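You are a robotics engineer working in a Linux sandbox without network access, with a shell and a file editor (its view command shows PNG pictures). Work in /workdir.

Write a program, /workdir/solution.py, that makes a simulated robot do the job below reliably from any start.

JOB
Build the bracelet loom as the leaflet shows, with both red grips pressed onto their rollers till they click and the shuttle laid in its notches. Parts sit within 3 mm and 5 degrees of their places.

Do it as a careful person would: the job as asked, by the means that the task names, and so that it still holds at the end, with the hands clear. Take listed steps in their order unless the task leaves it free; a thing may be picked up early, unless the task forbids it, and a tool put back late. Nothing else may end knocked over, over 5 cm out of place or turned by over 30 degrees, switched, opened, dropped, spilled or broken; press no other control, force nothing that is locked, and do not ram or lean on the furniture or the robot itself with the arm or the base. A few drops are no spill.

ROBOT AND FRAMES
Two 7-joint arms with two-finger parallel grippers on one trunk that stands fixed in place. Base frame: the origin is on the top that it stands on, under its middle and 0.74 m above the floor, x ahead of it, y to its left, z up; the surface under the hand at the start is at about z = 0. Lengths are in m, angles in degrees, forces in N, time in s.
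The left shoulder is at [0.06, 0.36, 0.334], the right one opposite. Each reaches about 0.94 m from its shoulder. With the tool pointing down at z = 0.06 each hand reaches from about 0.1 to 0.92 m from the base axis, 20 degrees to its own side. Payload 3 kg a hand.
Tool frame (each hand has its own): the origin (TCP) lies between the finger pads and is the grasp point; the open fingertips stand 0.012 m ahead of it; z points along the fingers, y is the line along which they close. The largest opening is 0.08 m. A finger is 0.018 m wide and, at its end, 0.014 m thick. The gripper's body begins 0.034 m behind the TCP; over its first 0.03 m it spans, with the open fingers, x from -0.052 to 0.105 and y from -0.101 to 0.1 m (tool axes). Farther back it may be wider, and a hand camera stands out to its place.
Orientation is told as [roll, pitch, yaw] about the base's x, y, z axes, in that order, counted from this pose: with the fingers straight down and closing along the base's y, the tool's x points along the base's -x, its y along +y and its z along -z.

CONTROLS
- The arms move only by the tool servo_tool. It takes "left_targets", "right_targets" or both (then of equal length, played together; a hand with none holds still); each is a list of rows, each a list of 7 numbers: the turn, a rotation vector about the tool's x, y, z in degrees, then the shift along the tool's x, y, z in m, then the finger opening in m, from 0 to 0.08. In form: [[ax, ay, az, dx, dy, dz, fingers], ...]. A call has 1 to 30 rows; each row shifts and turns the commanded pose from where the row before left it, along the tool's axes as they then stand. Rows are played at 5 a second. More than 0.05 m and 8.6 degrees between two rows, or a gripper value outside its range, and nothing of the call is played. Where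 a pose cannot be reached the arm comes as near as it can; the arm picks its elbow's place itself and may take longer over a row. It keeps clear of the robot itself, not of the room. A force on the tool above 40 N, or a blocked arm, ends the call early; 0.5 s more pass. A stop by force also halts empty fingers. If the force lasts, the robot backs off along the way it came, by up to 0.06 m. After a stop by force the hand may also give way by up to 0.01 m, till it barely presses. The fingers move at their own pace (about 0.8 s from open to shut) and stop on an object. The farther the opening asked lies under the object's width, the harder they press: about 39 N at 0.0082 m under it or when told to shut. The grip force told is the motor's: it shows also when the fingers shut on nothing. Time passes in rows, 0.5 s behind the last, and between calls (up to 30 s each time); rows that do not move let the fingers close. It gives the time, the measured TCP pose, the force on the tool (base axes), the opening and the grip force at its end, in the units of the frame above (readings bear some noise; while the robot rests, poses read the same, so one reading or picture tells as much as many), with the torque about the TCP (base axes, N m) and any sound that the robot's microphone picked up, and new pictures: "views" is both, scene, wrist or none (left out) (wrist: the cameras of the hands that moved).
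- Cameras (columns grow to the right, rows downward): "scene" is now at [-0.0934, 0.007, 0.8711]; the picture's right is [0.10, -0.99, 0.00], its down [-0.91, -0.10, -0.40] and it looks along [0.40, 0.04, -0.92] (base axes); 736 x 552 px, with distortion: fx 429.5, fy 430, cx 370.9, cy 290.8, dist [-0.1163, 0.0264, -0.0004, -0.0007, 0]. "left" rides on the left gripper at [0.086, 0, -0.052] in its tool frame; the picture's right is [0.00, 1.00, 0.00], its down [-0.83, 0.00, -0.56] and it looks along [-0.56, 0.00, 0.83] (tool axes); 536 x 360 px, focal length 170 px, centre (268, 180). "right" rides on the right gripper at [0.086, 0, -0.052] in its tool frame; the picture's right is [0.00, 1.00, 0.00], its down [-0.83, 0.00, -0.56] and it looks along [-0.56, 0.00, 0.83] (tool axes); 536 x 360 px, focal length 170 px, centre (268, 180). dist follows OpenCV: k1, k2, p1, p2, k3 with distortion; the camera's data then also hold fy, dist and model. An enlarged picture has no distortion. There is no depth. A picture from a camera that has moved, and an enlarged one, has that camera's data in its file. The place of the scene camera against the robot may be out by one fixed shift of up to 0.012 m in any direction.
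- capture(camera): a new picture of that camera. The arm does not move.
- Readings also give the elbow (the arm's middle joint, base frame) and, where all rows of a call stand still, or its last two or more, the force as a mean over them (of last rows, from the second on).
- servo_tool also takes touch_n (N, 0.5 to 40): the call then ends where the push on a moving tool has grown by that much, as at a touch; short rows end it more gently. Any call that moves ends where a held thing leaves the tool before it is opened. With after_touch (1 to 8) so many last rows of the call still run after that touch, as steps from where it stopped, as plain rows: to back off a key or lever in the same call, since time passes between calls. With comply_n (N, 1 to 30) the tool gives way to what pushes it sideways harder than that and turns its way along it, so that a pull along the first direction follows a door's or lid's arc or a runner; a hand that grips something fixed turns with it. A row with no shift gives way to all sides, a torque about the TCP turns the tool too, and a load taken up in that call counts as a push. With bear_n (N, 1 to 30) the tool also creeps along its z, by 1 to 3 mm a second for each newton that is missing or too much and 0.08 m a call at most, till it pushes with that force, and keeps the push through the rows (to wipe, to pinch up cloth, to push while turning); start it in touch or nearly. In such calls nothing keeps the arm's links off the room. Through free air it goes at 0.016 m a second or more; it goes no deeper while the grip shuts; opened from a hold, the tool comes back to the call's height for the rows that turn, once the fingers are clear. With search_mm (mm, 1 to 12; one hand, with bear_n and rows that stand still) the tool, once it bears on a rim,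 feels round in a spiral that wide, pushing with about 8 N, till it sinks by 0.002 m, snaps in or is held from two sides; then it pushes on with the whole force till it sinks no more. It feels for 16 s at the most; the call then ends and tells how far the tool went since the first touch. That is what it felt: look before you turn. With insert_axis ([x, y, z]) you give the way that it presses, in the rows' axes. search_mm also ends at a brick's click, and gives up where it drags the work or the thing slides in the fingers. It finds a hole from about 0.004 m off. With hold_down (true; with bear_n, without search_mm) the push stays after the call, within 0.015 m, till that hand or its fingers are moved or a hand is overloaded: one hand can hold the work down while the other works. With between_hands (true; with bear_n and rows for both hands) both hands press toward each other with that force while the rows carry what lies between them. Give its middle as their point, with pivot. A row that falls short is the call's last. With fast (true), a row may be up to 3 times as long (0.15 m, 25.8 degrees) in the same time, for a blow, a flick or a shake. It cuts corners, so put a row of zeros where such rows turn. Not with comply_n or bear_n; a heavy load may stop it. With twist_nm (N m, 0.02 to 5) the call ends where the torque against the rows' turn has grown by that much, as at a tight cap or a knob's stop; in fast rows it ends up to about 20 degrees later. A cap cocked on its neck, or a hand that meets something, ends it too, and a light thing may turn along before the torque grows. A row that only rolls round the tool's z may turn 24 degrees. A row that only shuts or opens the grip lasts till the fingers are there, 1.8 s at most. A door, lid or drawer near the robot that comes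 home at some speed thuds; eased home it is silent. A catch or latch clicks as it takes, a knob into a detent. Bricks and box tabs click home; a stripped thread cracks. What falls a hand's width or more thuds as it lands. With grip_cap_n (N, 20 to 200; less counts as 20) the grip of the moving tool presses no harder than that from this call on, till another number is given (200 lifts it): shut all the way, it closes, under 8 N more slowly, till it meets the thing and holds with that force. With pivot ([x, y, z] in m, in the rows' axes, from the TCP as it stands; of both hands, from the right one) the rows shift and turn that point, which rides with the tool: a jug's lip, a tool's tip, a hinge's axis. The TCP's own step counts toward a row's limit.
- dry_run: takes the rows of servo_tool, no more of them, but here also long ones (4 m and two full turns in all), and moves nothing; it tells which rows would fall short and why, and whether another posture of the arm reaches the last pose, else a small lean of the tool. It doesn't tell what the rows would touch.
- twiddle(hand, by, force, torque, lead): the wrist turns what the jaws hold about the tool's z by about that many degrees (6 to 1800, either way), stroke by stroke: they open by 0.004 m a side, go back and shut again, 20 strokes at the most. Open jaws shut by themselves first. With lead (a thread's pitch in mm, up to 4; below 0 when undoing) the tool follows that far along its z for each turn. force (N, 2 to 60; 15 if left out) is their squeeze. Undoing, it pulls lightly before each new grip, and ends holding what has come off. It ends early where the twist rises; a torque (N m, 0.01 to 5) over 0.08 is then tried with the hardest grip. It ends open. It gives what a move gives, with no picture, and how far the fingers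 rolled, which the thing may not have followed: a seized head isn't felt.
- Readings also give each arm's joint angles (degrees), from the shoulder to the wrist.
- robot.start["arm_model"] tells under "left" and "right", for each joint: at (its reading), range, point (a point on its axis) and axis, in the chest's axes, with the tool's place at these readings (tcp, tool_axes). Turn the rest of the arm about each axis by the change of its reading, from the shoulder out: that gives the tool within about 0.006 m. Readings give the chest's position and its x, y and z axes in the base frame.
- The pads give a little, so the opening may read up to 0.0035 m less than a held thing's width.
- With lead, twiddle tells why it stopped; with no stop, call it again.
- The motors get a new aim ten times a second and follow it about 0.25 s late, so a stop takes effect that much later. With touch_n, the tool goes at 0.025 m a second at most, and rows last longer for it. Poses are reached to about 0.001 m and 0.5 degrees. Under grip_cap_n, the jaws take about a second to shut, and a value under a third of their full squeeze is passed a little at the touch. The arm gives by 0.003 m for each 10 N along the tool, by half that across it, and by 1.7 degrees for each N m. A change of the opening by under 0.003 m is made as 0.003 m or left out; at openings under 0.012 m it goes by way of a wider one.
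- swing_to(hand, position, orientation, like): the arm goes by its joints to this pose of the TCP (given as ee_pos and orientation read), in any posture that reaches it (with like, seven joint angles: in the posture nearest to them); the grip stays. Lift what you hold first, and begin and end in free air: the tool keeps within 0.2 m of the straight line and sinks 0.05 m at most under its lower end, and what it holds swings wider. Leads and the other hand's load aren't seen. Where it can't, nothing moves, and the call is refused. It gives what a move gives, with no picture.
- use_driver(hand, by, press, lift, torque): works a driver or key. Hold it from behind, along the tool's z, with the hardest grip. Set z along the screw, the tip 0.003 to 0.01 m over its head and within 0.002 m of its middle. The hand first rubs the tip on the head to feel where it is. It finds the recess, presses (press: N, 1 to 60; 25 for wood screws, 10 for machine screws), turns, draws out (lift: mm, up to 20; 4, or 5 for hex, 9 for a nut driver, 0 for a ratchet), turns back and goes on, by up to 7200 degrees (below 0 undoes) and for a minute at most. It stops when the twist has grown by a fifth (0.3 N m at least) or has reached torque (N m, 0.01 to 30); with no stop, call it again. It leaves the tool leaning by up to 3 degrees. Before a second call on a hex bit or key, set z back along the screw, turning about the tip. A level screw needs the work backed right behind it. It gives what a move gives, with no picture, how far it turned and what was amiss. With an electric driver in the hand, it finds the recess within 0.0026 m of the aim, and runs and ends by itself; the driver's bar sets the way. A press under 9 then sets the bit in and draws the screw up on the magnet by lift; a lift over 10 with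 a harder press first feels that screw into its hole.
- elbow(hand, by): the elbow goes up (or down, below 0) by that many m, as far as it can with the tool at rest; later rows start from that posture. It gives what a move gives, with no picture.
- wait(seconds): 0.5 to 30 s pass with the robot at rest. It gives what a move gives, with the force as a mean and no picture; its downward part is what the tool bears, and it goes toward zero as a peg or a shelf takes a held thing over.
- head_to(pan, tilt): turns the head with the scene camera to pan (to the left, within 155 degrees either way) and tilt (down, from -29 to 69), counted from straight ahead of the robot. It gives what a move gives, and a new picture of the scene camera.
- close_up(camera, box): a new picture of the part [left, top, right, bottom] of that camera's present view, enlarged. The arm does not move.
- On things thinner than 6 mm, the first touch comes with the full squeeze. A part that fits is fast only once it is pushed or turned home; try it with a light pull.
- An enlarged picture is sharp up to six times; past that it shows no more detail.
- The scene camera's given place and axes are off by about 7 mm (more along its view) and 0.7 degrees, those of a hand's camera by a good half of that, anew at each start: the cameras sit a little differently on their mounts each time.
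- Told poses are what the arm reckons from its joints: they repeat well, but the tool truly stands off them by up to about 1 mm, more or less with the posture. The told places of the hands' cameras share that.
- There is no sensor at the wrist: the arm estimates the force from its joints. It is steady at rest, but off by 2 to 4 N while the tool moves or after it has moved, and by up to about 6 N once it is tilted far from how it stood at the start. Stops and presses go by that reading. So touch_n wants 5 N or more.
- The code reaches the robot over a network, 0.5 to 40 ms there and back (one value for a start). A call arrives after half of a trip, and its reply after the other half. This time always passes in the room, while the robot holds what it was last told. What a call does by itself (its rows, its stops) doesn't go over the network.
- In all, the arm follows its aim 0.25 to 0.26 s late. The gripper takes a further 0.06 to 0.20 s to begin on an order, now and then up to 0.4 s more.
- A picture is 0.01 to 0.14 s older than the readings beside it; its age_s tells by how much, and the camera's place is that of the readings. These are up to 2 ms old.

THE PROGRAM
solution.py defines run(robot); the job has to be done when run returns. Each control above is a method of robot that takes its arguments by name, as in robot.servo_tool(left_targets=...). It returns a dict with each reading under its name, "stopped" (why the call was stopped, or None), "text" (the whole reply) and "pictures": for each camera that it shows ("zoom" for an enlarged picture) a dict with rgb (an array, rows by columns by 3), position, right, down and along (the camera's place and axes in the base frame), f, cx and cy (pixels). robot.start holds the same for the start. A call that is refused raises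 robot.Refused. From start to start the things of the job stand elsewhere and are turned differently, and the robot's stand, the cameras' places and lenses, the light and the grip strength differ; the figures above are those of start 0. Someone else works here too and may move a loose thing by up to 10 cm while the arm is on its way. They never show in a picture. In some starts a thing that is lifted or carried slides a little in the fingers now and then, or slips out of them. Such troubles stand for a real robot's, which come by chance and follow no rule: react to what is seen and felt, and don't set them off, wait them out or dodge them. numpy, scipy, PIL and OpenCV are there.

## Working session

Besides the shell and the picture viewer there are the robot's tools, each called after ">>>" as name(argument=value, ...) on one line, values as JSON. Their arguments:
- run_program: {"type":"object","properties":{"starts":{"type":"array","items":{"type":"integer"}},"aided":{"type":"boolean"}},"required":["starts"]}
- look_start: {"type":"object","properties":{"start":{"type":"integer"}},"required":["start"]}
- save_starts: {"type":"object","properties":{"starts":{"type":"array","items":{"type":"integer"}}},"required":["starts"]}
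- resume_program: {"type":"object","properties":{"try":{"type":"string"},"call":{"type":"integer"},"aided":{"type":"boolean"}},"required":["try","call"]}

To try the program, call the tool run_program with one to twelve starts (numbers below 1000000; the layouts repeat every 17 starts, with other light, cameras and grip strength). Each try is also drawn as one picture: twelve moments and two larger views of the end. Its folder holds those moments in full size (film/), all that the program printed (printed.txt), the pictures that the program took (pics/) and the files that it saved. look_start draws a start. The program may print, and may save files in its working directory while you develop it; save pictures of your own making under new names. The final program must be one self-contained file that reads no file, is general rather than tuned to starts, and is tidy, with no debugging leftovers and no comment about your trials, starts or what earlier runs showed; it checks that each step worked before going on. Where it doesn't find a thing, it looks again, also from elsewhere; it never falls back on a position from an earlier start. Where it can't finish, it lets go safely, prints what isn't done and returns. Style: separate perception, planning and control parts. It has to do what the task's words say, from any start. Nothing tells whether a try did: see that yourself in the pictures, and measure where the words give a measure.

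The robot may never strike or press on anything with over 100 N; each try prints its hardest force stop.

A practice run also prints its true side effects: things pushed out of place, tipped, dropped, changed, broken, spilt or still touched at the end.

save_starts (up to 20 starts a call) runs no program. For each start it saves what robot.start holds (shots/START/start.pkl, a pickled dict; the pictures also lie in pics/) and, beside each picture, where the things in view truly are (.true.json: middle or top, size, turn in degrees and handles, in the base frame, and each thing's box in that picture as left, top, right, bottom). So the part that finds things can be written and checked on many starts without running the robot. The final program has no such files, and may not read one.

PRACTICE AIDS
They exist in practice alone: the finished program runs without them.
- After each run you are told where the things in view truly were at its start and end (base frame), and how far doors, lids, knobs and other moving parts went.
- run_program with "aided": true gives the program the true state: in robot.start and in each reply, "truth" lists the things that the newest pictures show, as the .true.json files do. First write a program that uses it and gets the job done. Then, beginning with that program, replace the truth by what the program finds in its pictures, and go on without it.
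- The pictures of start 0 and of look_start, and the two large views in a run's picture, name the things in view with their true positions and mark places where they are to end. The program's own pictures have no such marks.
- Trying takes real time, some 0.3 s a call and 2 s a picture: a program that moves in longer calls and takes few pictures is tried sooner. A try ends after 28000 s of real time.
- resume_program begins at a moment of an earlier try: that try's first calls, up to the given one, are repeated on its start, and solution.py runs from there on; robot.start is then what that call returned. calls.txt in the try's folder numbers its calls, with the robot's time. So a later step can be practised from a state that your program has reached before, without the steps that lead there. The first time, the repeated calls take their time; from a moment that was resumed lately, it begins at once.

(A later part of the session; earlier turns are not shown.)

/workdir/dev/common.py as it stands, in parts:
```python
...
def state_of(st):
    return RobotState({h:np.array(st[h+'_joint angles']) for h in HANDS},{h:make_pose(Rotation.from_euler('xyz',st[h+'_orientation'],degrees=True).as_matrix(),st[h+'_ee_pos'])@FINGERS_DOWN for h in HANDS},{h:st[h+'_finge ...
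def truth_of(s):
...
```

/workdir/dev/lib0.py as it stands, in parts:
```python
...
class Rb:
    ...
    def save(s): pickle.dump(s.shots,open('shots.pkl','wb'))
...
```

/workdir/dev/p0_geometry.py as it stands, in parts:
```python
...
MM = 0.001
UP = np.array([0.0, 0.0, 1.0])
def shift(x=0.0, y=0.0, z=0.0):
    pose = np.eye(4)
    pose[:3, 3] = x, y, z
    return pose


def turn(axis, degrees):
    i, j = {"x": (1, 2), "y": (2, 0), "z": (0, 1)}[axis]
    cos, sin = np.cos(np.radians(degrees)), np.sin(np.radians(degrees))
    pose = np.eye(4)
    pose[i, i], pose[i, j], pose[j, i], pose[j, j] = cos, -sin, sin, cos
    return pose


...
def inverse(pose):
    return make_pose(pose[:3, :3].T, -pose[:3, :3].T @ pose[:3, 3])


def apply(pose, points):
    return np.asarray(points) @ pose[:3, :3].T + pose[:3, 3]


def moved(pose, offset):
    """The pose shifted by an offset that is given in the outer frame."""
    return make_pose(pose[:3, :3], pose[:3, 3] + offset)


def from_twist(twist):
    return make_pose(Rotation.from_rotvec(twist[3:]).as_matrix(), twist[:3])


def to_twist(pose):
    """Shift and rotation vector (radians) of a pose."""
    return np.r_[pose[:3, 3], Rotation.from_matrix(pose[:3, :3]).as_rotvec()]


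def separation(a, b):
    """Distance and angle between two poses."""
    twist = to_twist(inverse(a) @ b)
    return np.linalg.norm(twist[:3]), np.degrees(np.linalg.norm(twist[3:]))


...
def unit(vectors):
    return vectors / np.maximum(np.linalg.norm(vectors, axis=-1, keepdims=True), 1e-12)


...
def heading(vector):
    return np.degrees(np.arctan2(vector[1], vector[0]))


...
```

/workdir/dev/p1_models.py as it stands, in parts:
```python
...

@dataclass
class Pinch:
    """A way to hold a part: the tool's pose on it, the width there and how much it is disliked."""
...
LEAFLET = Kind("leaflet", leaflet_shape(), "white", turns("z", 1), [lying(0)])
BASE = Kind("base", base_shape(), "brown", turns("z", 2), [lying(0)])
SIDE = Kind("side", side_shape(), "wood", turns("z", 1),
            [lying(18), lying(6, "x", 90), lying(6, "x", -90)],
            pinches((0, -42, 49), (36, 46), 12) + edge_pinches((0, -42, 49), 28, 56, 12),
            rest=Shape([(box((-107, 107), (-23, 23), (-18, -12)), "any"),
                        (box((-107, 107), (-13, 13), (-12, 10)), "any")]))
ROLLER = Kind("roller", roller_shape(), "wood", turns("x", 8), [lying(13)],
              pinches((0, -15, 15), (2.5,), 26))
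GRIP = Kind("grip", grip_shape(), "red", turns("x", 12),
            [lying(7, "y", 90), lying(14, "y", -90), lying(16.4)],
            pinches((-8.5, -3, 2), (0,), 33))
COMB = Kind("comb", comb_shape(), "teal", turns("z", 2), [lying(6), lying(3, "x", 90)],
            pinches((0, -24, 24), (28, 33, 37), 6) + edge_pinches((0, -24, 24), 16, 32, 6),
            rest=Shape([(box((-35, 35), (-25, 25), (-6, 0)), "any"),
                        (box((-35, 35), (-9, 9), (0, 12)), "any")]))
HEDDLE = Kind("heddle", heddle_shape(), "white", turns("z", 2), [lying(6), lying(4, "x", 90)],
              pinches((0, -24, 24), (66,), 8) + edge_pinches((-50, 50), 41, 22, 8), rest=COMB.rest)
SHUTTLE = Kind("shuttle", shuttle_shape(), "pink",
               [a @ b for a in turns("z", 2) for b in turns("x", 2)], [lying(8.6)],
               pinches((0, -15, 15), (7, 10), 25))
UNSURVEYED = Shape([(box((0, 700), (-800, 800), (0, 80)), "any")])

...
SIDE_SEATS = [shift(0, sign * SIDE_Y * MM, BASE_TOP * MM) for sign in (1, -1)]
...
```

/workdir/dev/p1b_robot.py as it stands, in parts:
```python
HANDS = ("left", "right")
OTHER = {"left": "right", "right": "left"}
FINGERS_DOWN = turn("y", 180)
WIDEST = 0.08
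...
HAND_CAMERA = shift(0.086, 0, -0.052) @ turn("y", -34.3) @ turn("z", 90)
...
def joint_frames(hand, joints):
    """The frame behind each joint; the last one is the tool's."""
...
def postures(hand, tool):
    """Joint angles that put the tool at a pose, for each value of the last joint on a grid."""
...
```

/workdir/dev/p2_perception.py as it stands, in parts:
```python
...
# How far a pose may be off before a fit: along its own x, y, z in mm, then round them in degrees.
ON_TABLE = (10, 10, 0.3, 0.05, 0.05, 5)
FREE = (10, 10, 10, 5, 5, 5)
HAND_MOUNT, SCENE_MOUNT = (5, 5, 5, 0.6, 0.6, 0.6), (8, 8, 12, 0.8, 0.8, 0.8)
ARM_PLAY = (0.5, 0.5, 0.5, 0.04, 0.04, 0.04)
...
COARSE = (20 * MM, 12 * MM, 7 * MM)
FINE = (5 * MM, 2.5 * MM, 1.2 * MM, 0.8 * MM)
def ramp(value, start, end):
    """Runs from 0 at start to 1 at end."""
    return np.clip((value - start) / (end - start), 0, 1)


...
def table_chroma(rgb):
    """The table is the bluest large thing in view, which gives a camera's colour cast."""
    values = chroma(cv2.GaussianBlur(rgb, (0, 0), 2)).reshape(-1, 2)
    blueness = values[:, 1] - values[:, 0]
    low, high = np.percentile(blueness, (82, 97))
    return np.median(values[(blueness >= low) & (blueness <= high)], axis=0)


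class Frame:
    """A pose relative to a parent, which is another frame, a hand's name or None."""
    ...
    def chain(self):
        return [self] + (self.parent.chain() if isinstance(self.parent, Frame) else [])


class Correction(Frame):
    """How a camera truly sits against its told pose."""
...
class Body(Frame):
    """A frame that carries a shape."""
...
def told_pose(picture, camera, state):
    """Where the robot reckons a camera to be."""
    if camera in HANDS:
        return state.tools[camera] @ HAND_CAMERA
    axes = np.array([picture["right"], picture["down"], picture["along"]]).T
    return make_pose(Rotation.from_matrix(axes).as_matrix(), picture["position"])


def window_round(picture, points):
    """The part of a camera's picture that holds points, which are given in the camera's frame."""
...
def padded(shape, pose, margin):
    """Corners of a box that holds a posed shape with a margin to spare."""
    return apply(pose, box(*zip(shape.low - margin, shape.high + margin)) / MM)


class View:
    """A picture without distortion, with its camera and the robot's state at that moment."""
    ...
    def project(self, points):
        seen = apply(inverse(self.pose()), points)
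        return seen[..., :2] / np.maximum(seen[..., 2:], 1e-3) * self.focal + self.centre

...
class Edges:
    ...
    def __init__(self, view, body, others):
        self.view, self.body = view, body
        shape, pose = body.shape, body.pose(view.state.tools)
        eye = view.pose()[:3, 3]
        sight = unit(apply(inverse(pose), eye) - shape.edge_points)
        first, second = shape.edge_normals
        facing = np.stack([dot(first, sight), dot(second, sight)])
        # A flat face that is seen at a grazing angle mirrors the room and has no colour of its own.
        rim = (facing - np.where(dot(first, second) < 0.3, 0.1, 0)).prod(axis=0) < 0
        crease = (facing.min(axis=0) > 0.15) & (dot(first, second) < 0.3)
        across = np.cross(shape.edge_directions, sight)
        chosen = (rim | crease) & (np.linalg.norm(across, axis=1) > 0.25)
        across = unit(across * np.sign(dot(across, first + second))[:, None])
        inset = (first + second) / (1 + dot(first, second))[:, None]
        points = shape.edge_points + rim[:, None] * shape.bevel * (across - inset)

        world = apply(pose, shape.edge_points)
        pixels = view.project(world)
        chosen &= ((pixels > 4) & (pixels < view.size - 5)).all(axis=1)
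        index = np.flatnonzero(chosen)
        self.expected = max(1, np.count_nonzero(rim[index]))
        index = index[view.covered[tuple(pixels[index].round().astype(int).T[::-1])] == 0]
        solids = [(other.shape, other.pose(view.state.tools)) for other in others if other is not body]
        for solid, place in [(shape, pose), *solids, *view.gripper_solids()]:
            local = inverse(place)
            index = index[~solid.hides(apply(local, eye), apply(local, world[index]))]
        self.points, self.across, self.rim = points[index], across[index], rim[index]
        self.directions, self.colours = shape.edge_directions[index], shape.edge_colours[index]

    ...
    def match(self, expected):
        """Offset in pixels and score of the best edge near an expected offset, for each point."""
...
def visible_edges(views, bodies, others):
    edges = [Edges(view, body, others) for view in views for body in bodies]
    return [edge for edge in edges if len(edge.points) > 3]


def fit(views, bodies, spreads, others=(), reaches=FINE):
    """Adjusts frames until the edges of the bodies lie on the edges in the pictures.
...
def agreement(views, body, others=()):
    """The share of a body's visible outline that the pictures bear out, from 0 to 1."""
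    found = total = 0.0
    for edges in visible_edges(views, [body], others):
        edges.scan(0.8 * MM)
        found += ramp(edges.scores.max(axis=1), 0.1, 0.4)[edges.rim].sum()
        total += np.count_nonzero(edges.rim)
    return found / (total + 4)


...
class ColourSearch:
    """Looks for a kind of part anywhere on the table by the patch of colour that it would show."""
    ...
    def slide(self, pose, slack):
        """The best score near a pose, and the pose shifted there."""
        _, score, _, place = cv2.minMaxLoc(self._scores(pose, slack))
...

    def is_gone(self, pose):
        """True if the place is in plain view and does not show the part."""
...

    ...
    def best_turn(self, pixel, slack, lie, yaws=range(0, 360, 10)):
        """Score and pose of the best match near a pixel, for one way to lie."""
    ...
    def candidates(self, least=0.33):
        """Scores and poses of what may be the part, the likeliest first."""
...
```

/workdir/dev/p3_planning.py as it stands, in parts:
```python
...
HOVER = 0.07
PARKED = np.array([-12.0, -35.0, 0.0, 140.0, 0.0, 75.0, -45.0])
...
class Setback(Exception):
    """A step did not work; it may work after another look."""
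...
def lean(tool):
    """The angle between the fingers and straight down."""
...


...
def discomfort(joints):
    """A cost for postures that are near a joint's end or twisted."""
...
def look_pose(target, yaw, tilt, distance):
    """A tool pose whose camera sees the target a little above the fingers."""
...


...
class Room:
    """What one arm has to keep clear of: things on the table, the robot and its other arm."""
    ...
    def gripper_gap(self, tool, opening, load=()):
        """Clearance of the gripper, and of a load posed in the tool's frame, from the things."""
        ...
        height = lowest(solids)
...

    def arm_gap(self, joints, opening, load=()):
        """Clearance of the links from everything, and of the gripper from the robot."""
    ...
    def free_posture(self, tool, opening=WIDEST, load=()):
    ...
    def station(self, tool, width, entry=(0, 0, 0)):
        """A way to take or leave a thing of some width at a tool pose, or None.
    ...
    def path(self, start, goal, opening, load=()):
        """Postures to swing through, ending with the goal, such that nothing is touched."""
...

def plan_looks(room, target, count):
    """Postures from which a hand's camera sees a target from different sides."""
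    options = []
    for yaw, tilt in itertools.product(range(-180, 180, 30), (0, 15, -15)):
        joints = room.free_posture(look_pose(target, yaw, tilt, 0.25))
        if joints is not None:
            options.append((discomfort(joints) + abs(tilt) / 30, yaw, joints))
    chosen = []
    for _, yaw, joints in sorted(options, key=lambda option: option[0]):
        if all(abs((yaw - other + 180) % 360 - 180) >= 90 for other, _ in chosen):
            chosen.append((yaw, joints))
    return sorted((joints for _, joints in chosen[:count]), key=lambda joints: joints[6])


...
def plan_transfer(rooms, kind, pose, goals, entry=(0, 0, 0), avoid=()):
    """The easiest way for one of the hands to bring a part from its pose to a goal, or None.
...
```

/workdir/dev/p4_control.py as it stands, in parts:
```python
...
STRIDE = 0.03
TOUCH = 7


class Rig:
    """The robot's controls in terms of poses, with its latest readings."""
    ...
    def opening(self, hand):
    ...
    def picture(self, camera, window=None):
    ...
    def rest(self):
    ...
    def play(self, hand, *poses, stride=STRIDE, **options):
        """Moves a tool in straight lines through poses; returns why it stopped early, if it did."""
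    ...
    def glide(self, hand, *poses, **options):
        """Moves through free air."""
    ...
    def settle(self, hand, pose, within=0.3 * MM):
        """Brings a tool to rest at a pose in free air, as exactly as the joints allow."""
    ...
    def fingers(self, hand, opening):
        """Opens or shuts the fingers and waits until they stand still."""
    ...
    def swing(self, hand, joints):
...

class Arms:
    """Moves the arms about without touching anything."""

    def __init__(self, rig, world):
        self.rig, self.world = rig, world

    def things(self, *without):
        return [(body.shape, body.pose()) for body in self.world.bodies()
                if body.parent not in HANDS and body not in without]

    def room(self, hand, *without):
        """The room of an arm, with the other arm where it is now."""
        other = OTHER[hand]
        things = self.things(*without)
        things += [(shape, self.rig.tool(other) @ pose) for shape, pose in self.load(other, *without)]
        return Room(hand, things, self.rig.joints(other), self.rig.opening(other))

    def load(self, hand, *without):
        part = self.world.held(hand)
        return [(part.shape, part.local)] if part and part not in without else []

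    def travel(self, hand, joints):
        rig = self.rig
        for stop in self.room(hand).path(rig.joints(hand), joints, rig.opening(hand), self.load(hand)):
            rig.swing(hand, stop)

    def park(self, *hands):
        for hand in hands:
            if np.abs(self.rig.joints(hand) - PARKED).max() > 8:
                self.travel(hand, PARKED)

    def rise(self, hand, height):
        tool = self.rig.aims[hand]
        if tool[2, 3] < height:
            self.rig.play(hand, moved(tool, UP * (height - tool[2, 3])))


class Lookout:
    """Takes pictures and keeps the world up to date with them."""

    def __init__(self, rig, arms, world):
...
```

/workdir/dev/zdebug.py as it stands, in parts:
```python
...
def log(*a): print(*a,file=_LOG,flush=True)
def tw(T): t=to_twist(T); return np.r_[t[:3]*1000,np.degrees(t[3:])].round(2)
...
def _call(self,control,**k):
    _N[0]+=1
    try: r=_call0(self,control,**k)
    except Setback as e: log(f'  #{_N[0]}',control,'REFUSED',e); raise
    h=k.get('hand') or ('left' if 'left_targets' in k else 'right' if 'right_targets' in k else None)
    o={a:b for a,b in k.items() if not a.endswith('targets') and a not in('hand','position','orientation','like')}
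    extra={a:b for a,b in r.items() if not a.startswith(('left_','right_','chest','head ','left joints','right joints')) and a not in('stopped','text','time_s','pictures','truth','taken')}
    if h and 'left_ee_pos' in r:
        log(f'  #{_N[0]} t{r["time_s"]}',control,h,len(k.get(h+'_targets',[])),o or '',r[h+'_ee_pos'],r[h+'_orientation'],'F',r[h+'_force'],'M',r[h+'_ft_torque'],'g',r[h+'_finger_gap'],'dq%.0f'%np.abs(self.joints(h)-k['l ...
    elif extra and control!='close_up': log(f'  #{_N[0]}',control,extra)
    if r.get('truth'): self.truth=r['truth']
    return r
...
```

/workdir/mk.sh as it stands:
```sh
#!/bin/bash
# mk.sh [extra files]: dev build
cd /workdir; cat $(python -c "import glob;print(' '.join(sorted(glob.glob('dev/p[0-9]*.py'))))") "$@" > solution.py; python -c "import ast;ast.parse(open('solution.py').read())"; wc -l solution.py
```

View /tmp/a.png

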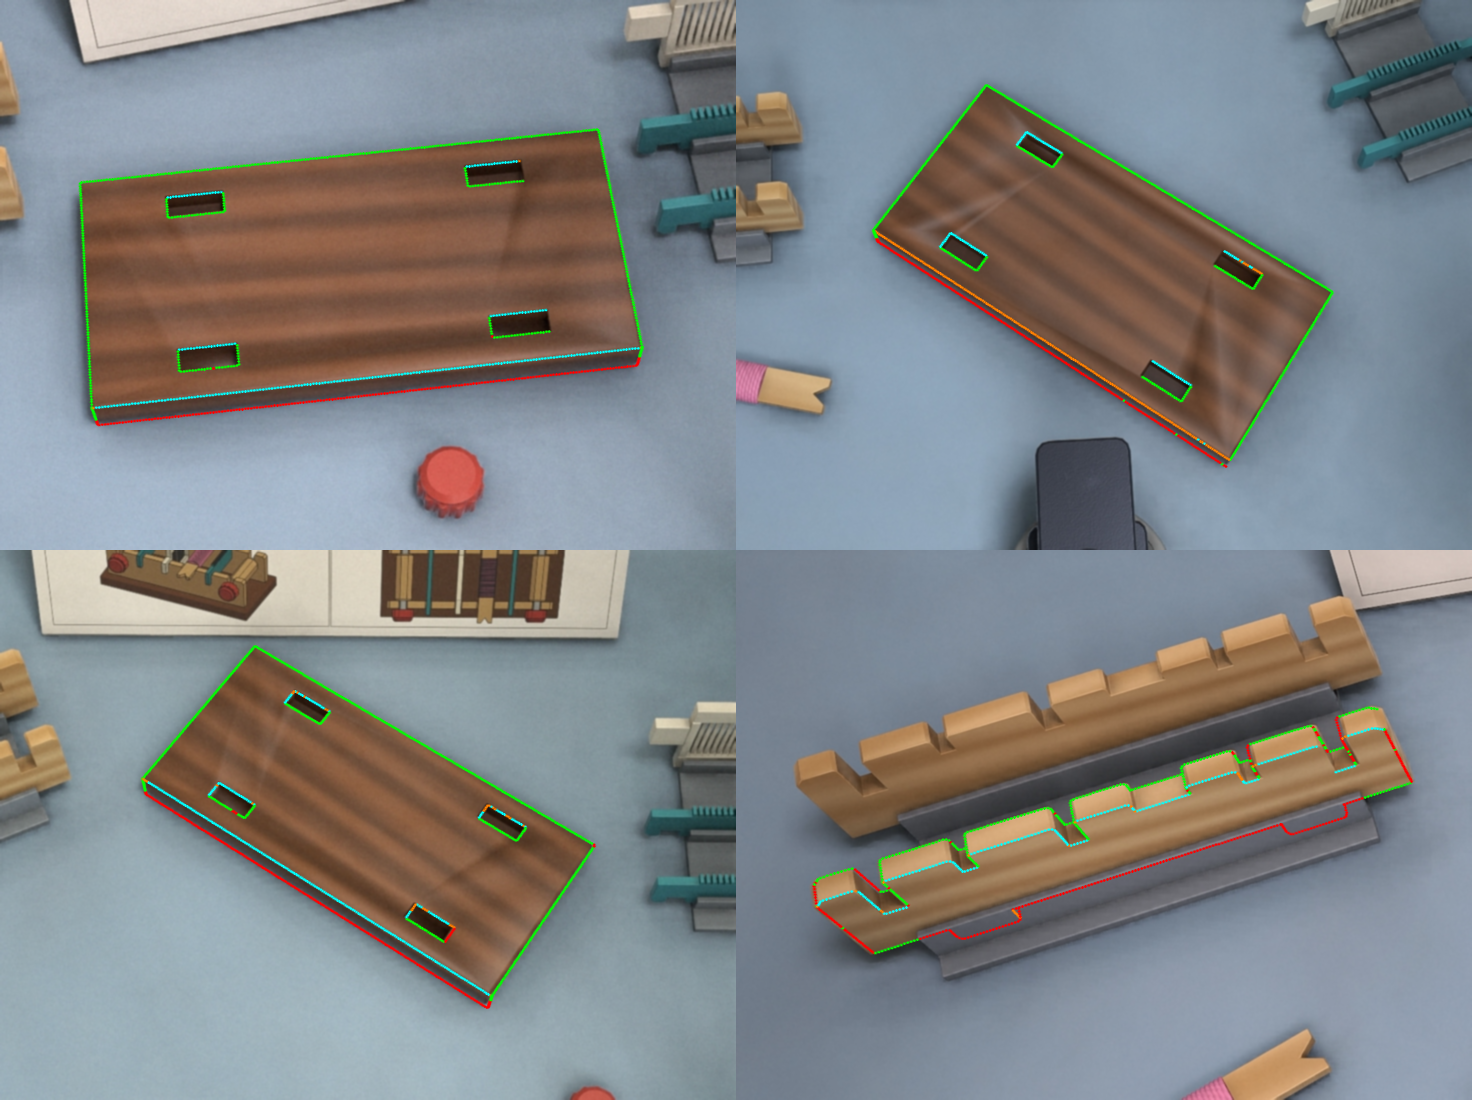

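```bash
cd /workdir; cat > dev/p2b_world.py <<'E'


class Part(Body):
    """A part of the kit: loose on the table, held in a hand, or seated in the loom."""

    def __init__(self, kind, local, parent=None):
        super().__init__(kind.shape, local, parent)
        self.kind = kind

    def rests(self):
        """The rest that the part is in: a plate can only stand on its edge if one holds it."""
        stands = self.kind.rest and np.allclose(self.local[2], self.kind.lies[0][2], atol=0.01)
        return [Body(self.kind.rest, self.local, self.parent)] if stands else []


def levelled(pose):
    return shift(*pose[:2, 3]) @ turn("z", heading(pose[:3, 0]))


def half_turned(shape, pose):
    """The pose turned end for end about the upright through the shape's middle."""
    middle = shift(*apply(pose, shape.middle))
    return middle @ turn("z", 180) @ inverse(middle) @ pose


def nearest_twin(kind, pose, other):
    """Of the poses in which a part looks as it does at pose, the one that is nearest to other."""
    return min((pose @ twin for twin in kind.twins), key=lambda twin: separation(twin, other)[1])


def mismatch(kind, pose, other):
    return separation(nearest_twin(kind, pose, other), other)


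class World:
    """What is known about the things on the table."""

    def __init__(self):
        self.base = None
        self.parts, self.rests, self.furniture = [], [], []
        self.holds = {hand: Frame(np.eye(4), hand) for hand in HANDS}

    def bodies(self, *without):
        everything = [self.base, *self.parts, *self.rests, *self.furniture]
        return [body for body in everything if body and body not in without]

    def loose(self, kind=None):
        return [part for part in self.parts if part.parent is None and kind in (None, part.kind)]

    def seated(self, kind=None):
        return [part for part in self.parts if part.parent is self.base and kind in (None, part.kind)]

    def held(self, hand):
        return next((part for part in self.parts if part.parent is self.holds[hand]), None)

    def in_hand(self, hand):
        """The pose of the held part in the tool's frame."""
        return self.holds[hand].local @ self.held(hand).local

    def add(self, part):
        self.parts.append(part)
        self.rests += part.rests()

    def forget(self, part):
        self.parts.remove(part)

    def grab(self, hand, part, in_hand):
        self.holds[hand].local = np.eye(4)
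        part.parent, part.local = self.holds[hand], in_hand

    def measure(self, views, spreads, reaches=FINE):
        """Fits frames to the views, as the first view's camera has them."""
        bodies = [body for body in self.bodies() if spreads.keys() & set(body.chain())]
        plays = {view.play: ARM_PLAY for view in views[1:]}
        fit(views, bodies, {**spreads, **plays}, self.bodies(), reaches)

    def try_lying(self, view, kind, pose, others):
        """How well a part that lies about at a pose fits a view, and its fitted pose."""
        footing, eye = Frame(shift(*pose[:2, 3])), view.pose()[:3, 3]
        part = Part(kind, inverse(footing.local) @ pose, footing)
        others = others + part.rests()
        depth_error = 6 * np.linalg.norm(pose[:3, 3] - eye) ** 2
        fit([view], [part], {footing: (10, 10, 0.3 + depth_error, 0.05, 0.05, 5)}, others)
        sight = part.pose()[:3, 3] - eye
        place = levelled(moved(footing.local, -sight * footing.local[2, 3] / sight[2]))
        return agreement([view], part, others), place @ part.local

    def identify(self, view, kind, place, slack, others):
        """Score and pose of the best fit of a part that lies on the table near a place."""
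        search, scale = ColourSearch(view, kind, others), view.scale(place)
        hits = [search.best_turn(view.project(place), int(slack * scale) + 2, lie) for lie in kind.lies]
        poses = [pose for score, pose in hits if score > max(hit[0] for hit in hits) - 0.2]
        poses += [search.slide(half_turned(kind.shape, pose), int(0.02 * scale))[1] for pose in poses
                  if mismatch(kind, pose, half_turned(kind.shape, pose))[1] > 1]
        return max((self.try_lying(view, kind, pose, others) for pose in poses), key=lambda t: t[0])
E
python - <<'E'
p='/workdir/dev/p2_perception.py'; s=open(p).read()
s=s.replace("(8, 8, 12, 0.8, 0.8, 0.8)","(6, 6, 8, 0.5, 0.5, 0.5)")
s=s.replace("ON_TABLE = (10, 10, 0.3, 0.05, 0.05, 5)","ON_TABLE = (10, 10, 0.5, 0.05, 0.05, 5)\nIN_HAND = (6, 0.5, 6, 0.2, 5, 0.4)")
s=s.replace('''        found += ramp(edges.scores.max(axis=1), 0.1, 0.4)[edges.rim].sum()
        total += np.count_nonzero(edges.rim)
''','''        weights = np.where(edges.rim, 1, 0.5)
        found += ramp(edges.scores.max(axis=1) / weights, 0.1, 0.4) @ weights
        total += weights.sum()
''')
s=s.replace("The share of a body's visible outline that","The share of a body's visible edges that")
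s=s.replace("        self.expected = max(1, np.count_nonzero(rim[index]))\n","")
open(p,'w').write(s)

p='/workdir/dev/p3_planning.py'; s=open(p).read()
a=s.index("def plan_looks"); b=s.index("@dataclass\nclass Transfer")
s=s[:a]+'''def plan_looks(room, target, asides, distance=0.25):
    """Postures from which a camera sees a target from different sides, each shifted by an aside."""
    chosen = []
    for aside in asides:
        options = []
        for yaw, tilt in itertools.product(range(-180, 180, 30), (0, 20)):
            joints = room.free_posture(look_pose(target, yaw, tilt, distance) @ shift(y=aside))
            if joints is not None:
                alike = sum(3 * ramp(abs((yaw - other + 180) % 360 - 180), 100, 0) for other, _ in chosen)
                options.append((discomfort(joints) + tilt / 40 + alike, yaw, joints))
        if options:
            chosen.append(min(options, key=lambda option: option[0])[1:])
    return sorted((joints for _, joints in chosen), key=lambda joints: joints[6])


def plan_watch(rooms, target, worker):
    """A posture from which a camera sees a target beside the working tool, or None."""
    options = []
    for yaw, tilt, distance in itertools.product(range(-180, 180, 20), (-35, -20, -5), (0.3, 0.36)):
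        tool = look_pose(target, yaw, tilt, distance)
        sight = unit(target - (tool @ HAND_CAMERA)[:3, 3])
        options.append((10 * distance - 4 * abs(sight @ worker[:3, 1]), tool))
    for _, tool in sorted(options, key=lambda option: option[0]):
        joints = rooms[0].free_posture(tool)
        if joints is not None and all(room.arm_gap(joints, WIDEST) > 0.025 for room in rooms):
            return joints
    return None


'''+s[b:]
open(p,'w').write(s)

p='/workdir/dev/p4_control.py'; s=open(p).read()
a=s.index("class Arms:")
s=s[:a]+'''class Arms:
    """Moves the arms about without touching anything."""

    def __init__(self, rig, world):
        self.rig, self.world = rig, world

    def things(self, hand, *without):
        tools = self.rig.state().tools
        return [(body.shape, body.pose(tools))
                for body in self.world.bodies(self.world.held(hand), *without)]

    def room(self, hand, *without, other_joints=None):
        """The room of an arm, with the other arm where it is now unless its joints are given."""
        other = OTHER[hand]
        other_joints = self.rig.joints(other) if other_joints is None else other_joints
        return Room(hand, self.things(hand, *without), other_joints, self.rig.opening(other))

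    def travel(self, hand, joints):
        rig, part = self.rig, self.world.held(hand)
        load = [(part.shape, self.world.in_hand(hand))] if part else []
        for stop in self.room(hand).path(rig.joints(hand), joints, rig.opening(hand), load):
            rig.swing(hand, stop)

    def park(self, *hands):
        for hand in hands:
            if np.abs(self.rig.joints(hand) - PARKED).max() > 8:
                self.travel(hand, PARKED)

    def rise(self, hand, height):
        tool = self.rig.aims[hand]
        if tool[2, 3] < height:
            self.rig.play(hand, moved(tool, UP * (height - tool[2, 3])))


class Lookout:
    """Takes pictures and keeps the world up to date with them."""

    def __init__(self, rig, arms, world):
        self.rig, self.arms, self.world = rig, arms, world
        self.pictures = dict(rig.reading["pictures"])
        self.casts = {camera: table_chroma(shot["rgb"]) for camera, shot in self.pictures.items()}
        self.mounts = {camera: Correction() for camera in self.pictures}

    def view(self, camera, points=None):
        """A new picture, enlarged round some points if they are given."""
        window, state, mount = None, self.rig.state(), self.mounts[camera]
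        if points is not None:
            pose = told_pose(self.pictures[camera], camera, state) @ mount.local
            window = window_round(self.pictures[camera], apply(inverse(pose), points))
        return View(self.rig.picture(camera, window), camera, mount, self.casts[camera], state)

    def view_from(self, hand, joints, points=None):
        self.arms.travel(hand, joints)
        self.rig.rest()
        return self.view(hand, points)

    def find_leaflet(self, view):
        search = ColourSearch(view, LEAFLET, [])
        hits = [search.best_turn(view.project(np.array([x, y, 0.13])), 35, np.eye(4), (-98, -90, -82))
                for x in (0.5, 0.6) for y in np.linspace(-0.3, 0.3, 5)]
        boards = [Body(LEAFLET.shape, pose) for _, pose in hits]
        for board in boards:
            fit([view], [board], {board: (20, 20, 6, 0.5, 0.5, 5)}, reaches=COARSE + FINE[:1])
        return max(boards, key=lambda board: agreement([view], board))

    def calibrate(self):
        """Finds the base, and from its edges how each camera sits on its mount."""
        world, scene = self.world, self.view("scene")
        hits = ColourSearch(scene, BASE, []).candidates()
        if not hits:
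            raise Setback("the base is not in view")
        world.furniture = [self.find_leaflet(scene), Body(UNSURVEYED, np.eye(4))]
        base, views = Body(BASE.shape, hits[0][1]), []
        around = padded(BASE.shape, base.local, 0.035)
        for hand in HANDS:
            looks = plan_looks(self.arms.room(hand), around.mean(axis=0), (-0.12, 0.12, 0))
            views += [self.view_from(hand, joints, around) for joints in looks]
            self.arms.park(hand)
        spreads = {base: (20, 20, 0.01, 0.01, 0.01, 5), **{self.mounts[h]: HAND_MOUNT for h in HANDS}}
        fit(views, [base], spreads, reaches=(30 * MM, *COARSE, *FINE[:2]))
        fit(views, [base], {**spreads, **{view.play: ARM_PLAY for view in views}})
        scene = self.view("scene", around)
        _, seen = ColourSearch(scene, BASE, []).slide(base.local, int(0.045 * scene.scale(around[0])))
        scene.mount.local = inverse(scene.told) @ moved(scene.pose(), (base.local - seen)[:3, 3])
        fit([scene], [base], {scene.mount: SCENE_MOUNT})
        scores = [agreement([view], base) for view in views + [scene]]
        log("cal", np.array(scores), tw(base.local), {c: tw(m.local) for c, m in self.mounts.items()})
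        if len(views) < 4 or min(scores) < 0.45:
            raise Setback("the cameras do not agree on the base")
        world.base, world.furniture = base, [self.find_leaflet(self.view("scene"))]

    def missing(self):
        return [kind for kind, count in KIT
                for _ in range(count - sum(part.kind is kind for part in self.world.parts))]

    def scan(self, camera):
        """Forgets the loose parts that have gone from their places and looks for the missing ones."""
        world, overview = self.world, self.view(camera)
        for part in world.loose():
            if ColourSearch(overview, part.kind, world.bodies(part, *world.rests)).is_gone(part.local):
                log("gone", part.kind.name)
                world.forget(part)
        for kind in self.missing():
            others = world.bodies(*world.rests)
            for _, pose in ColourSearch(overview, kind, others).candidates()[:3]:
                close = self.view(camera, padded(kind.shape, pose, 0.02))
                score, pose = world.identify(close, kind, apply(pose, kind.shape.middle), 0.012, others)
                log("found", kind.name, round(score, 2), tw(pose))
                if score > CONVINCING:
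                    world.add(Part(kind, pose))
                    break

    def confirm(self, part, hand):
        """Measures a loose part anew with a hand's camera."""
        world, view = self.world, self.view(hand, padded(part.shape, part.local, 0.02))
        score, pose = world.try_lying(view, part.kind, part.local, world.bodies(part))
        log("confirm", part.kind.name, round(score, 2), tw(inverse(part.local) @ pose))
        part.local = pose
        show([view], [part], world)
        if score < CONVINCING:
            world.forget(part)
            raise Setback(f"the {part.kind.name} is not where it was")

    def measure_held(self, hand, cameras, points):
        """Measures how a part sits in a hand and where the loom stands."""
        world = self.world
        views = [self.view(camera, points) for camera in cameras]
        world.base.local = levelled(world.base.local)
        before = world.base.local
        world.measure(views, {world.base: ON_TABLE, world.holds[hand]: IN_HAND})
        scores = [[agreement([view], body, world.bodies()) for view in views] for body in (world.held(hand), world.base)]
        log("held", np.array(scores).ravel(), "hold", tw(world.holds[hand].local), "base", tw(inverse(before) @ world.base.local), "play", tw(views[-1].play.local)[:3])
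        show(views, [world.held(hand), world.base, *world.seated()], world)
'''
s=s.replace("TOUCH = 7\n","TOUCH = 7\nCONVINCING = 0.45\n")
open(p,'w').write(s)

p='/workdir/dev/p1_models.py'; s=open(p).read()
s=s.replace("UNSURVEYED =","KIT = ((SHUTTLE, 1), (SIDE, 2), (ROLLER, 2), (GRIP, 2), (COMB, 2), (HEDDLE, 1))\nUNSURVEYED =")
open(p,'w').write(s)
E
cat >> dev/zdebug.py <<'E'
def overlay(view,bodies,others=(),s=1.5,reach=0.001):
    im=cv2.resize(view.image.clip(0,255).astype('u1'),None,fx=s,fy=s,interpolation=cv2.INTER_CUBIC)
    for e in visible_edges([view],bodies,others):
        e.scan(reach); o,sc=e.match(np.zeros(len(e.points)))
        for p,c,r in zip(e.pixels,sc,e.rim):
            cv2.circle(im,tuple((((p+.5)*s-.5)*4).round().astype(int).tolist()),2,((0,255,0) if r else (0,255,255)) if c>(.25 if r else .12) else (255,0,0) if r else (255,128,0),-1,cv2.LINE_AA,2)
    return im
def show(views,bodies,world):
    for v in views: _Image.fromarray(overlay(v,bodies,world.bodies())).save(f'o{v.id:03d}.jpg',quality=90)
def checkpoint(b):
    w=b.world; name=lambda p: None if p.parent is None else 'base' if p.parent is w.base else p.parent.parent
    d=dict(base=w.base.local,parts=[(p.kind.name,p.local,name(p)) for p in w.parts],rests=[(r.shape is SIDE.rest,r.local) for r in w.rests],leaf=w.furniture[0].local,
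      holds={h:f.local for h,f in w.holds.items()},mounts={c:m.local for c,m in b.eyes.mounts.items()},casts=b.eyes.casts,aims=b.rig.aims,fa=b.rig.finger_aims,
      pics={c:dict(p,rgb=np.broadcast_to(np.uint8(0),p['rgb'].shape[:2]+(0,))) for c,p in b.eyes.pictures.items()},n=_N[0])
    _pk.dump(d,open(f'ck{_N[0]}.pkl','wb')); log('CHECKPOINT',_N[0])
def restore(b,d):
    w=b.world; K={k.name:k for k,_ in KIT}; w.base=Body(BASE.shape,d['base']); w.furniture=[Body(LEAFLET.shape,d['leaf'])]
    w.parts=[Part(K[k],T,None if p is None else w.base if p=='base' else w.holds[p]) for k,T,p in d['parts']]
    w.rests=[Body(SIDE.rest if s else COMB.rest,T) for s,T in d['rests']]
    for h in HANDS: w.holds[h].local=d['holds'][h]
    b.eyes.mounts={c:Correction() for c in d['mounts']}
    for c in d['mounts']: b.eyes.mounts[c].local=d['mounts'][c]
    b.eyes.casts=d['casts']; b.eyes.pictures=d['pics']; b.rig.aims=d['aims']; b.rig.finger_aims=d['fa']; _N[0]=d['n']
E
cat > dev/p5_job.py <<'E'


# ======================================================================================
# The job
# ======================================================================================

class Builder:
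    def __init__(self, robot):
        self.rig, self.world = Rig(robot), World()
        self.arms = Arms(self.rig, self.world)
        self.eyes = Lookout(self.rig, self.arms, self.world)

    def prepare(self):
        for hand in HANDS:
            self.arms.rise(hand, 0.36)
        self.arms.park(*HANDS)
        self.eyes.calibrate()
        self.eyes.scan("scene")

    def take(self, part, transfer):
        rig, hand = self.rig, transfer.hand
        rig.fingers(hand, transfer.pick.opening)
        self.arms.travel(hand, transfer.pick.hover_joints)
        rig.rest()
        self.eyes.confirm(part, hand)
        tool = part.local @ transfer.grasp
        rig.settle(hand, moved(tool, 0.035 * UP), within=0.7 * MM)
        self.eyes.confirm(part, hand)
        tool = part.local @ transfer.grasp
        rig.glide(hand, moved(tool, 0.033 * UP), tool, touch_n=TOUCH)
        rig.settle(hand, tool, within=0.7 * MM)
        miss = to_twist(inverse(tool) @ rig.tool(hand)) * (1, 0, 1, 0, 1, 0)
        rig.fingers(hand, 0)
        if abs(rig.opening(hand) + MM - transfer.width) > 3.5 * MM:
            raise Setback(f"the fingers did not close on the {part.kind.name}")
        self.world.grab(hand, part, inverse(transfer.grasp @ from_twist(miss)))
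        rig.glide(hand, moved(tool, HOVER * UP), stride=0.012)

    def poise(self, hand, seat, station, depth, watch=True):
        rig, world, arms = self.rig, self.world, self.arms
        part, other = world.held(hand), OTHER[hand]
        arms.travel(hand, station.hover_joints)
        seat = nearest_twin(part.kind, seat, inverse(world.base.local) @ part.pose(rig.state().tools))
        cameras = [hand]
        if watch:
            rooms = [arms.room(other, other_joints=q) for q in (station.joints, station.hover_joints)]
            joints = plan_watch(rooms, apply(world.base.local @ seat, part.shape.middle), station.tool)
            if joints is not None:
                rig.fingers(other, WIDEST)
                arms.travel(other, joints)
                cameras.append(other)
        rig.rest()
        for height in (0.012, 0.003, 0.002):
            points = np.vstack([padded(part.shape, pose, 0.025) for pose in (world.base.local @ seat, part.pose(rig.state().tools))])
            self.eyes.measure_held(hand, cameras, points)
            tool = world.base.local @ seat @ inverse(world.in_hand(hand))
            rig.settle(hand, moved(tool, (depth + height) * UP))
            log("poise err", tw(inverse(moved(tool, (depth + height) * UP)) @ rig.tool(hand)))
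        return tool
E
cat > dev/e5.py <<'E'
def run(robot):
    b=Builder(robot); rig,w=b.rig,b.world
    b.prepare(); checkpoint(b)
    part=w.loose(SIDE)[0]; seat=SIDE_SEATS[0]
    tr=plan_transfer([b.arms.room(h,part) for h in HANDS],SIDE,part.local,[w.base.local@seat]); h=tr.hand
    b.take(part,tr); checkpoint(b)
    tool=b.poise(h,seat,tr.place,.012); checkpoint(b)
    rig.play(h,moved(tool,-.003*UP),stride=.002,touch_n=TOUCH)
    log('at',tw(inverse(tool)@rig.tool(h))); log(rig.reading['text'][:600])
E
./mk.sh dev/zdebug.py dev/e5.py
```

```text
1645 solution.py
```

>>> run_program(starts=[20], aided=true)

```text
start 20: the program crashed; ended at 79 s after 61 calls; force stops 0; side effects: loom side is still touched; picture: runs/008_start20/film.png
truly, at the start (base frame, m): loom base middle [0.233, 0.06, 0.011], turned 76.0 degrees; loom side middle [0.418, 0.403, 0.04], turned -100.0 degrees; warp roller middle [0.413, -0.329, 0.013], turned -80.0 degrees; warp comb middle [0.322, -0.223, 0.022], turned -86.0 degrees; loom side middle [0.482, 0.392, 0.04], turned -100.0 degrees; warp roller middle [0.301, -0.42, 0.013], turned -70.0 degrees; warp comb middle [0.372, -0.219, 0.022], turned -86.0 degrees; heddle middle [0.427, -0.216, 0.042], turned -86.0 degrees; shuttle middle [0.243, 0.286, 0.009], turned 146.0 degrees; roller grip middle [0.414, -0.086, 0.011], turned 111.0 degrees; roller grip middle [0.341, -0.499, 0.011], turned -50.0 degrees; leaflet middle [0.634, 0.05, 0.133], turned -90.0 degrees; parts rest middle [0.375, -0.219, 0.009], turned -86.0 degrees; parts rest middle [0.45, 0.397, 0.014], turned -100.0 degrees
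truly, at the end (base frame, m): loom base middle [0.233, 0.06, 0.011], turned 76.0 degrees; loom side middle [0.524, 0.018, 0.574], turned 163.0 degrees; warp roller middle [0.413, -0.329, 0.013], turned -80.0 degrees; warp comb middle [0.322, -0.223, 0.022], turned -86.0 degrees; loom side middle [0.483, 0.392, 0.04], turned -100.0 degrees; warp roller middle [0.301, -0.42, 0.013], turned -70.0 degrees; warp comb middle [0.372, -0.219, 0.022], turned -86.0 degrees; heddle middle [0.427, -0.216, 0.042], turned -86.0 degrees; shuttle middle [0.243, 0.286, 0.009], turned 146.0 degrees; roller grip middle [0.414, -0.086, 0.011], turned 111.0 degrees; roller grip middle [0.341, -0.499, 0.011], turned -50.0 degrees
Traceback (most recent call last):
  File "solution.py", line 1307, in _call
    reply = getattr(self.robot, control)(**arguments)
Refused: it found no way there; nothing moved

The above exception was the direct cause of the following exception:

Traceback (most recent call last):
  File "solution.py", line 1643, in run
    tool=b.poise(h,seat,tr.place,.012); checkpoint(b)
  File "solution.py", line 1566, in poise
    arms.travel(hand, station.hover_joints)
    ~~~~~~~~~~~^^^^^^^^^^^^^^^^^^^^^^^^^^^^
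  File "solution.py", line 1413, in travel
    rig.swing(hand, stop)
    ~~~~~~~~~^^^^^^^^^^^^
  File "solution.py", line 1385, in swing
    reply = self._call("swing_to", hand=hand, position=tool[:3, 3].tolist(),
  File "solution.py", line 1596, in _call
    try: r=_call0(self,control,**k)
           ~~~~~~^^^^^^^^^^^^^^^^^^
  File "solution.py", line 1309, in _call
    raise Setback(f"{control} was refused: {refusal}") from refusal
<run_path>.Setback: swing_to was refused: it found no way there; nothing moved
```

```bash
cd /workdir; grep -v " view " runs/008_start20/log.txt | cut -c1-200 | tail -42
```

```text
  #9 t16.1 swing_to left 0  [0.3507, 0.0116, 0.1843] [-0.2, -0.1, -119.9] F [-1.2, 0.2, -0.2] M [0.01, -0.09, -0.17] g 0.0801 dq7  
  #12 t21.2 swing_to left 0  [0.2128, -0.0681, 0.1849] [-0.1, -0.1, -0.2] F [1.5, 2.3, 0.4] M [-0.08, 0.18, 0.02] g 0.0801 dq2  
  #15 t24.4 swing_to left 0  [0.4385, 0.1569, 0.3004] [4.4, -0.7, -16.1] F [-0.5, 0.3, -0.1] M [0.02, -0.15, -0.13] g 0.0801 dq1  
  #16 t26.4 swing_to left 0  [0.4183, 0.4364, 0.4135] [0.1, -0.1, -33.0] F [0.9, -0.2, -0.6] M [0.19, 0.01, -0.03] g 0.0801 dq1  
  #17 t30.1 swing_to right 0  [0.3148, -0.0406, 0.1841] [-0.1, 0.3, -149.9] F [1.1, 0.0, 0.0] M [0.02, 0.11, -0.11] g 0.0801 dq3  
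  #20 t35.5 swing_to right 0  [0.3275, -0.0277, 0.1851] [0.1, 0.3, 60.2] F [0.8, 0.6, 0.2] M [-0.11, 0.16, 0.01] g 0.0801 dq2  
  #23 t39.9 swing_to right 0  [0.2155, 0.0632, 0.1846] [-0.1, -0.1, -29.9] F [0.9, -0.3, 0.4] M [-0.01, 0.21, -0.01] g 0.0801 dq5  
  #26 t43.4 swing_to right 0  [0.4384, -0.1617, 0.2938] [-6.5, -1.9, 1.0] F [1.1, 1.2, -0.3] M [-0.21, 0.13, -0.12] g 0.0801 dq1  
  #27 t45.7 swing_to right 0  [0.4182, -0.4367, 0.4139] [0.0, -0.3, 32.8] F [1.2, 0.4, -0.2] M [-0.01, 0.18, -0.14] g 0.0801 dq1  
cal [0.979 0.771 0.965 0.849 0.957 0.806 0.745] [232.96  60.44   0.    -0.     0.    75.93] {'scene': array([-10.62,   6.73,  -4.99,   0.34,   0.24,   0.18]), 'right': array([ 0.57, -3.25,  0.96, -0.0
found shuttle 0.7 [244.08 286.42   8.6    0.     0.   146.11]
found side 0.97 [419.29 403.22  18.    -0.    -0.   -99.7 ]
found side 0.97 [483.75 392.42  18.    -0.    -0.   -99.7 ]
found roller 0.92 [ 307.33 -419.18   13.     -0.     -0.   -160.71]
found roller 0.91 [ 420.89 -329.99   13.     -0.     -0.   -170.58]
found grip 0.79 [415.93 -86.74   7.    -4.64  89.91   4.64]
found grip 0.8 [ 341.62 -501.73    7.    -19.49   88.46   19.49]
found comb 0.85 [ 372.9  -220.25    6.      0.      0.     93.86]
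found comb 0.87 [ 322.73 -223.36    6.      0.      0.     93.88]
found heddle 0.95 [ 427.82 -216.66    6.      0.      0.     93.81]
CHECKPOINT 40
  #41 t56.4 servo_tool left 2  [0.4186, 0.436, 0.4133] [0.2, 0.0, -32.9] F [0.7, 0.0, -0.5] M [0.17, 0.01, -0.04] g 0.0347   
  #42 t57.3 servo_tool left 2  [0.4186, 0.436, 0.4133] [0.2, 0.0, -32.9] F [0.7, 0.1, -0.6] M [0.18, 0.01, -0.04] g 0.0347   
  #43 t59.5 swing_to left 0  [0.4189, 0.4036, 0.1231] [-0.2, 0.0, -99.7] F [1.0, 1.7, 0.6] M [-0.21, 0.24, -0.06] g 0.0347 dq2  
confirm side 0.96 [ 0.73 -0.11  0.    0.    0.   -0.13]
  #46 t62.0 servo_tool left 4  [0.4184, 0.403, 0.0885] [-0.2, 0.0, -99.6] F [-0.8, 1.4, 1.1] M [-0.02, -0.04, 0.04] g 0.0347   
  #47 t62.9 servo_tool left 2  [0.4193, 0.4018, 0.089] [0.3, 0.1, -100.1] F [-1.1, 1.3, 0.6] M [-0.02, -0.04, 0.06] g 0.0347   
  #48 t63.8 servo_tool left 2  [0.4195, 0.403, 0.0897] [-0.2, 0.0, -100.1] F [-0.6, 0.4, 0.2] M [0.03, -0.06, 0.05] g 0.0347   
  #49 t64.7 servo_tool left 2  [0.4195, 0.4019, 0.0886] [-0.2, 0.0, -99.6] F [-1.0, 1.0, 0.3] M [-0.03, -0.14, 0.15] g 0.0347   
  #50 t65.7 servo_tool left 2  [0.4181, 0.4029, 0.0888] [0.3, 0.1, -99.6] F [-1.0, 0.8, 0.6] M [0.08, -0.12, 0.11] g 0.0347   
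confirm side 0.95 [0.42 0.2  0.   0.   0.   0.01]
  #52 t67.8 servo_tool left 3 {'touch_n': 7} [0.4186, 0.4021, 0.0544] [0.3, 0.1, -99.6] F [0.4, 0.8, 2.6] M [-0.01, 0.08, 0.04] g 0.0347   
  #53 t68.9 servo_tool left 3  [0.4185, 0.4022, 0.0545] [0.3, 0.1, -99.6] F [0.5, 0.7, 2.5] M [-0.01, 0.11, 0.07] g 0.0347   
  #54 t69.8 servo_tool left 2  [0.4193, 0.4021, 0.0531] [-0.2, 0.0, -100.1] F [0.3, 0.2, 2.6] M [-0.08, 0.05, 0.03] g 0.0347   
  #55 t70.8 servo_tool left 2  [0.4195, 0.4023, 0.0543] [0.3, 0.1, -99.6] F [0.4, 0.8, 1.7] M [-0.2, 0.05, 0.01] g 0.0347   
  #56 t71.9 servo_tool left 2  [0.4194, 0.4023, 0.0542] [0.3, 0.1, -99.6] F [0.1, 1.0, 1.6] M [-0.15, 0.06, 0.02] g 0.0119   
  #57 t72.8 servo_tool left 2  [0.4194, 0.4023, 0.0542] [0.3, 0.1, -99.6] F [0.0, 1.1, 1.7] M [-0.21, 0.08, -0.07] g 0.0119   
  #58 t74.5 servo_tool left 6  [0.4186, 0.4019, 0.1242] [0.3, 0.1, -99.6] F [0.2, 1.5, -2.3] M [0.01, 0.07, -0.08] g 0.0119   
CHECKPOINT 58
  #59 t76.4 swing_to left 0  [0.4178, 0.4021, 0.1945] [0.3, 0.1, -99.5] F [1.3, 2.0, -1.8] M [-0.36, 0.08, -0.08] g 0.0119 dq1  
  #60 t78.9 swing_to left 0  [0.513, 0.0143, 0.5813] [-33.1, 51.7, 162.6] F [0.3, 2.8, -2.7] M [0.11, -0.26, -0.44] g 0.0119 dq2  
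  #61 swing_to REFUSED swing_to was refused: it found no way there; nothing moved
```

```bash
cd /workdir; cat > dev/offline.py <<'E'
exec(open('/workdir/dev/common.py').read())
def log(*a): print(*a)
def show(*a): pass
_N=[0,0]
_s=open('/workdir/dev/zdebug.py').read(); exec(_s[_s.index('def restore'):_s.index('#END')] if '#END' in _s else _s[_s.index('def restore'):])
class Fake:
    def __init__(s): s.start=pickle.load(open('/workdir/shots/0/start.pkl','rb'))
def builder(ck,**joints):
    b=Builder(Fake()); restore(b,pickle.load(open(ck,'rb')))
    for h in HANDS: setq(b,h,joints.get(h,PARKED))
    return b
def setq(b,h,q):
    T=joint_frames(h,q)[-1]; r=b.rig.reading
    r[h+'_joint angles']=list(q); r[h+'_ee_pos']=T[:3,3]; r[h+'_orientation']=Rotation.from_matrix((T@FINGERS_DOWN)[:3,:3]).as_euler('xyz',degrees=True)
E
cat > /tmp/t.py <<'E'
exec(open('dev/offline.py').read())
b=builder('runs/008_start20/ck40.pkl'); w=b.world
part=w.loose(SIDE)[0]; seat=SIDE_SEATS[0]
tr=plan_transfer([b.arms.room(h,part) for h in HANDS],SIDE,part.local,[w.base.local@seat]); h=tr.hand
print(tr.pick.hover_joints,tr.place.hover_joints)
room=b.arms.room(h,part); load=[(SIDE.shape,inverse(tr.grasp))]
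t=time.time()
for q in np.linspace(tr.pick.hover_joints,tr.place.hover_joints,12):
    T=joint_frames(h,q)[-1]; print(T[:3,3],round(lean(T)),round(room.gripper_gap(T,.012,load),3),round(room.arm_gap(q,.012,load),3))
print(time.time()-t)
for q in room.path(tr.pick.hover_joints,tr.place.hover_joints,.012,load): print(q,joint_frames(h,q)[-1][:3,3])
E
python /tmp/t.py
```

```text
[  -9.304   -5.193    2.6    163.196    0.628   21.993 -107.   ] [ -50.505   39.371  100.202  165.797  -64.439   43.79  -175.   ]
[0.419 0.403 0.124] 0 0.03 0.03
[0.396 0.371 0.095] 7 0.016 0.03
[0.369 0.339 0.071] 13 -0.011 0.03
[0.34  0.307 0.052] 17 -0.012 0.03
[0.31  0.276 0.039] 21 -0.033 0.03
[0.281 0.245 0.033] 23 -0.047 0.03
[0.254 0.215 0.034] 24 -0.051 0.029
[0.232 0.185 0.041] 22 -0.042 0.026
[0.214 0.155 0.054] 19 -0.021 0.03
[0.201 0.126 0.072] 14 -0.006 0.029
[0.193 0.098 0.097] 8 0.018 0.025
[0.189 0.071 0.128] 0 0.03 0.023
0.016649246215820312
[  -7.904  -18.408    1.156  161.763    0.611   36.642 -107.   ] [0.419 0.403 0.194]
[ -29.857  -33.81    62.452  111.731  -23.552   52.542 -133.963] [0.513 0.016 0.583]
[ -44.589    9.177   89.358  138.345  -39.254   56.214 -156.481] [0.422 0.082 0.202]
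[ -51.955   30.671  102.812  151.652  -47.106   58.05  -167.741] [0.293 0.073 0.166]
[ -59.321   52.164  116.265  164.959  -54.957   59.886 -179.   ] [0.189 0.071 0.198]
[ -50.505   39.371  100.202  165.797  -64.439   43.79  -175.   ] [0.189 0.071 0.128]
```

```bash
cd /workdir; cat > emb.py <<'E'
import sys,base64,zlib
print("import base64 as _b64, zlib as _zl\nCK=_pk.loads(_zl.decompress(_b64.b64decode(%r)))\n"%base64.b64encode(zlib.compress(open(sys.argv[1],'rb').read())).decode(),file=open('/workdir/dev/ck.py','w'))
E
python emb.py runs/008_start20/ck58.pkl
cat > dev/e6.py <<'E'
def run(robot):
    b=Builder(robot); restore(b,CK); rig,w=b.rig,b.world; h='left'
    def sw(tag,q,h='left'):
        try: rig.swing(h,np.array(q,float)); print(tag,'ok',rig.reading['time_s'],rig.joints(h),rig.reading['text'][:80].replace('\n','|'))
        except Setback as e: print(tag,e)
    A=rig.joints(h); B=[-50.505,39.371,100.202,165.797,-64.439,43.79,-175.]
    sw('direct',B)
    sw('back',A)
    sw('q2',[ -44.589,9.177,89.358,138.345,-39.254,56.214,-156.481])
    sw('q3',[ -51.955,30.671,102.812,151.652,-47.106,58.05,-167.741])
    sw('B',B)
    def at(p,yaw=0):
        P=postures('right',shift(*p)@turn('z',yaw)@FINGERS_DOWN); return P[discomfort(P).argmin()]
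    for z in (0.08,0.04,0.02): sw(f'low{z}',at((0.45,-0.5,z)),'right')
    sw('r1',at((0.43,-0.4,0.06),90),'right')
    sw('r2 through heddle',at((0.43,-0.1,0.06),90),'right')
E
cat >> dev/zdebug.py <<'E'
#END
_look0=Lookout.__init__
def _look(self,rig,arms,world):
    if 'CK' in globals(): self.rig,self.arms,self.world=rig,arms,world
    else: _look0(self,rig,arms,world)
Lookout.__init__=_look
E
./mk.sh dev/zdebug.py dev/ck.py dev/e6.py
```

```text
1661 solution.py
```

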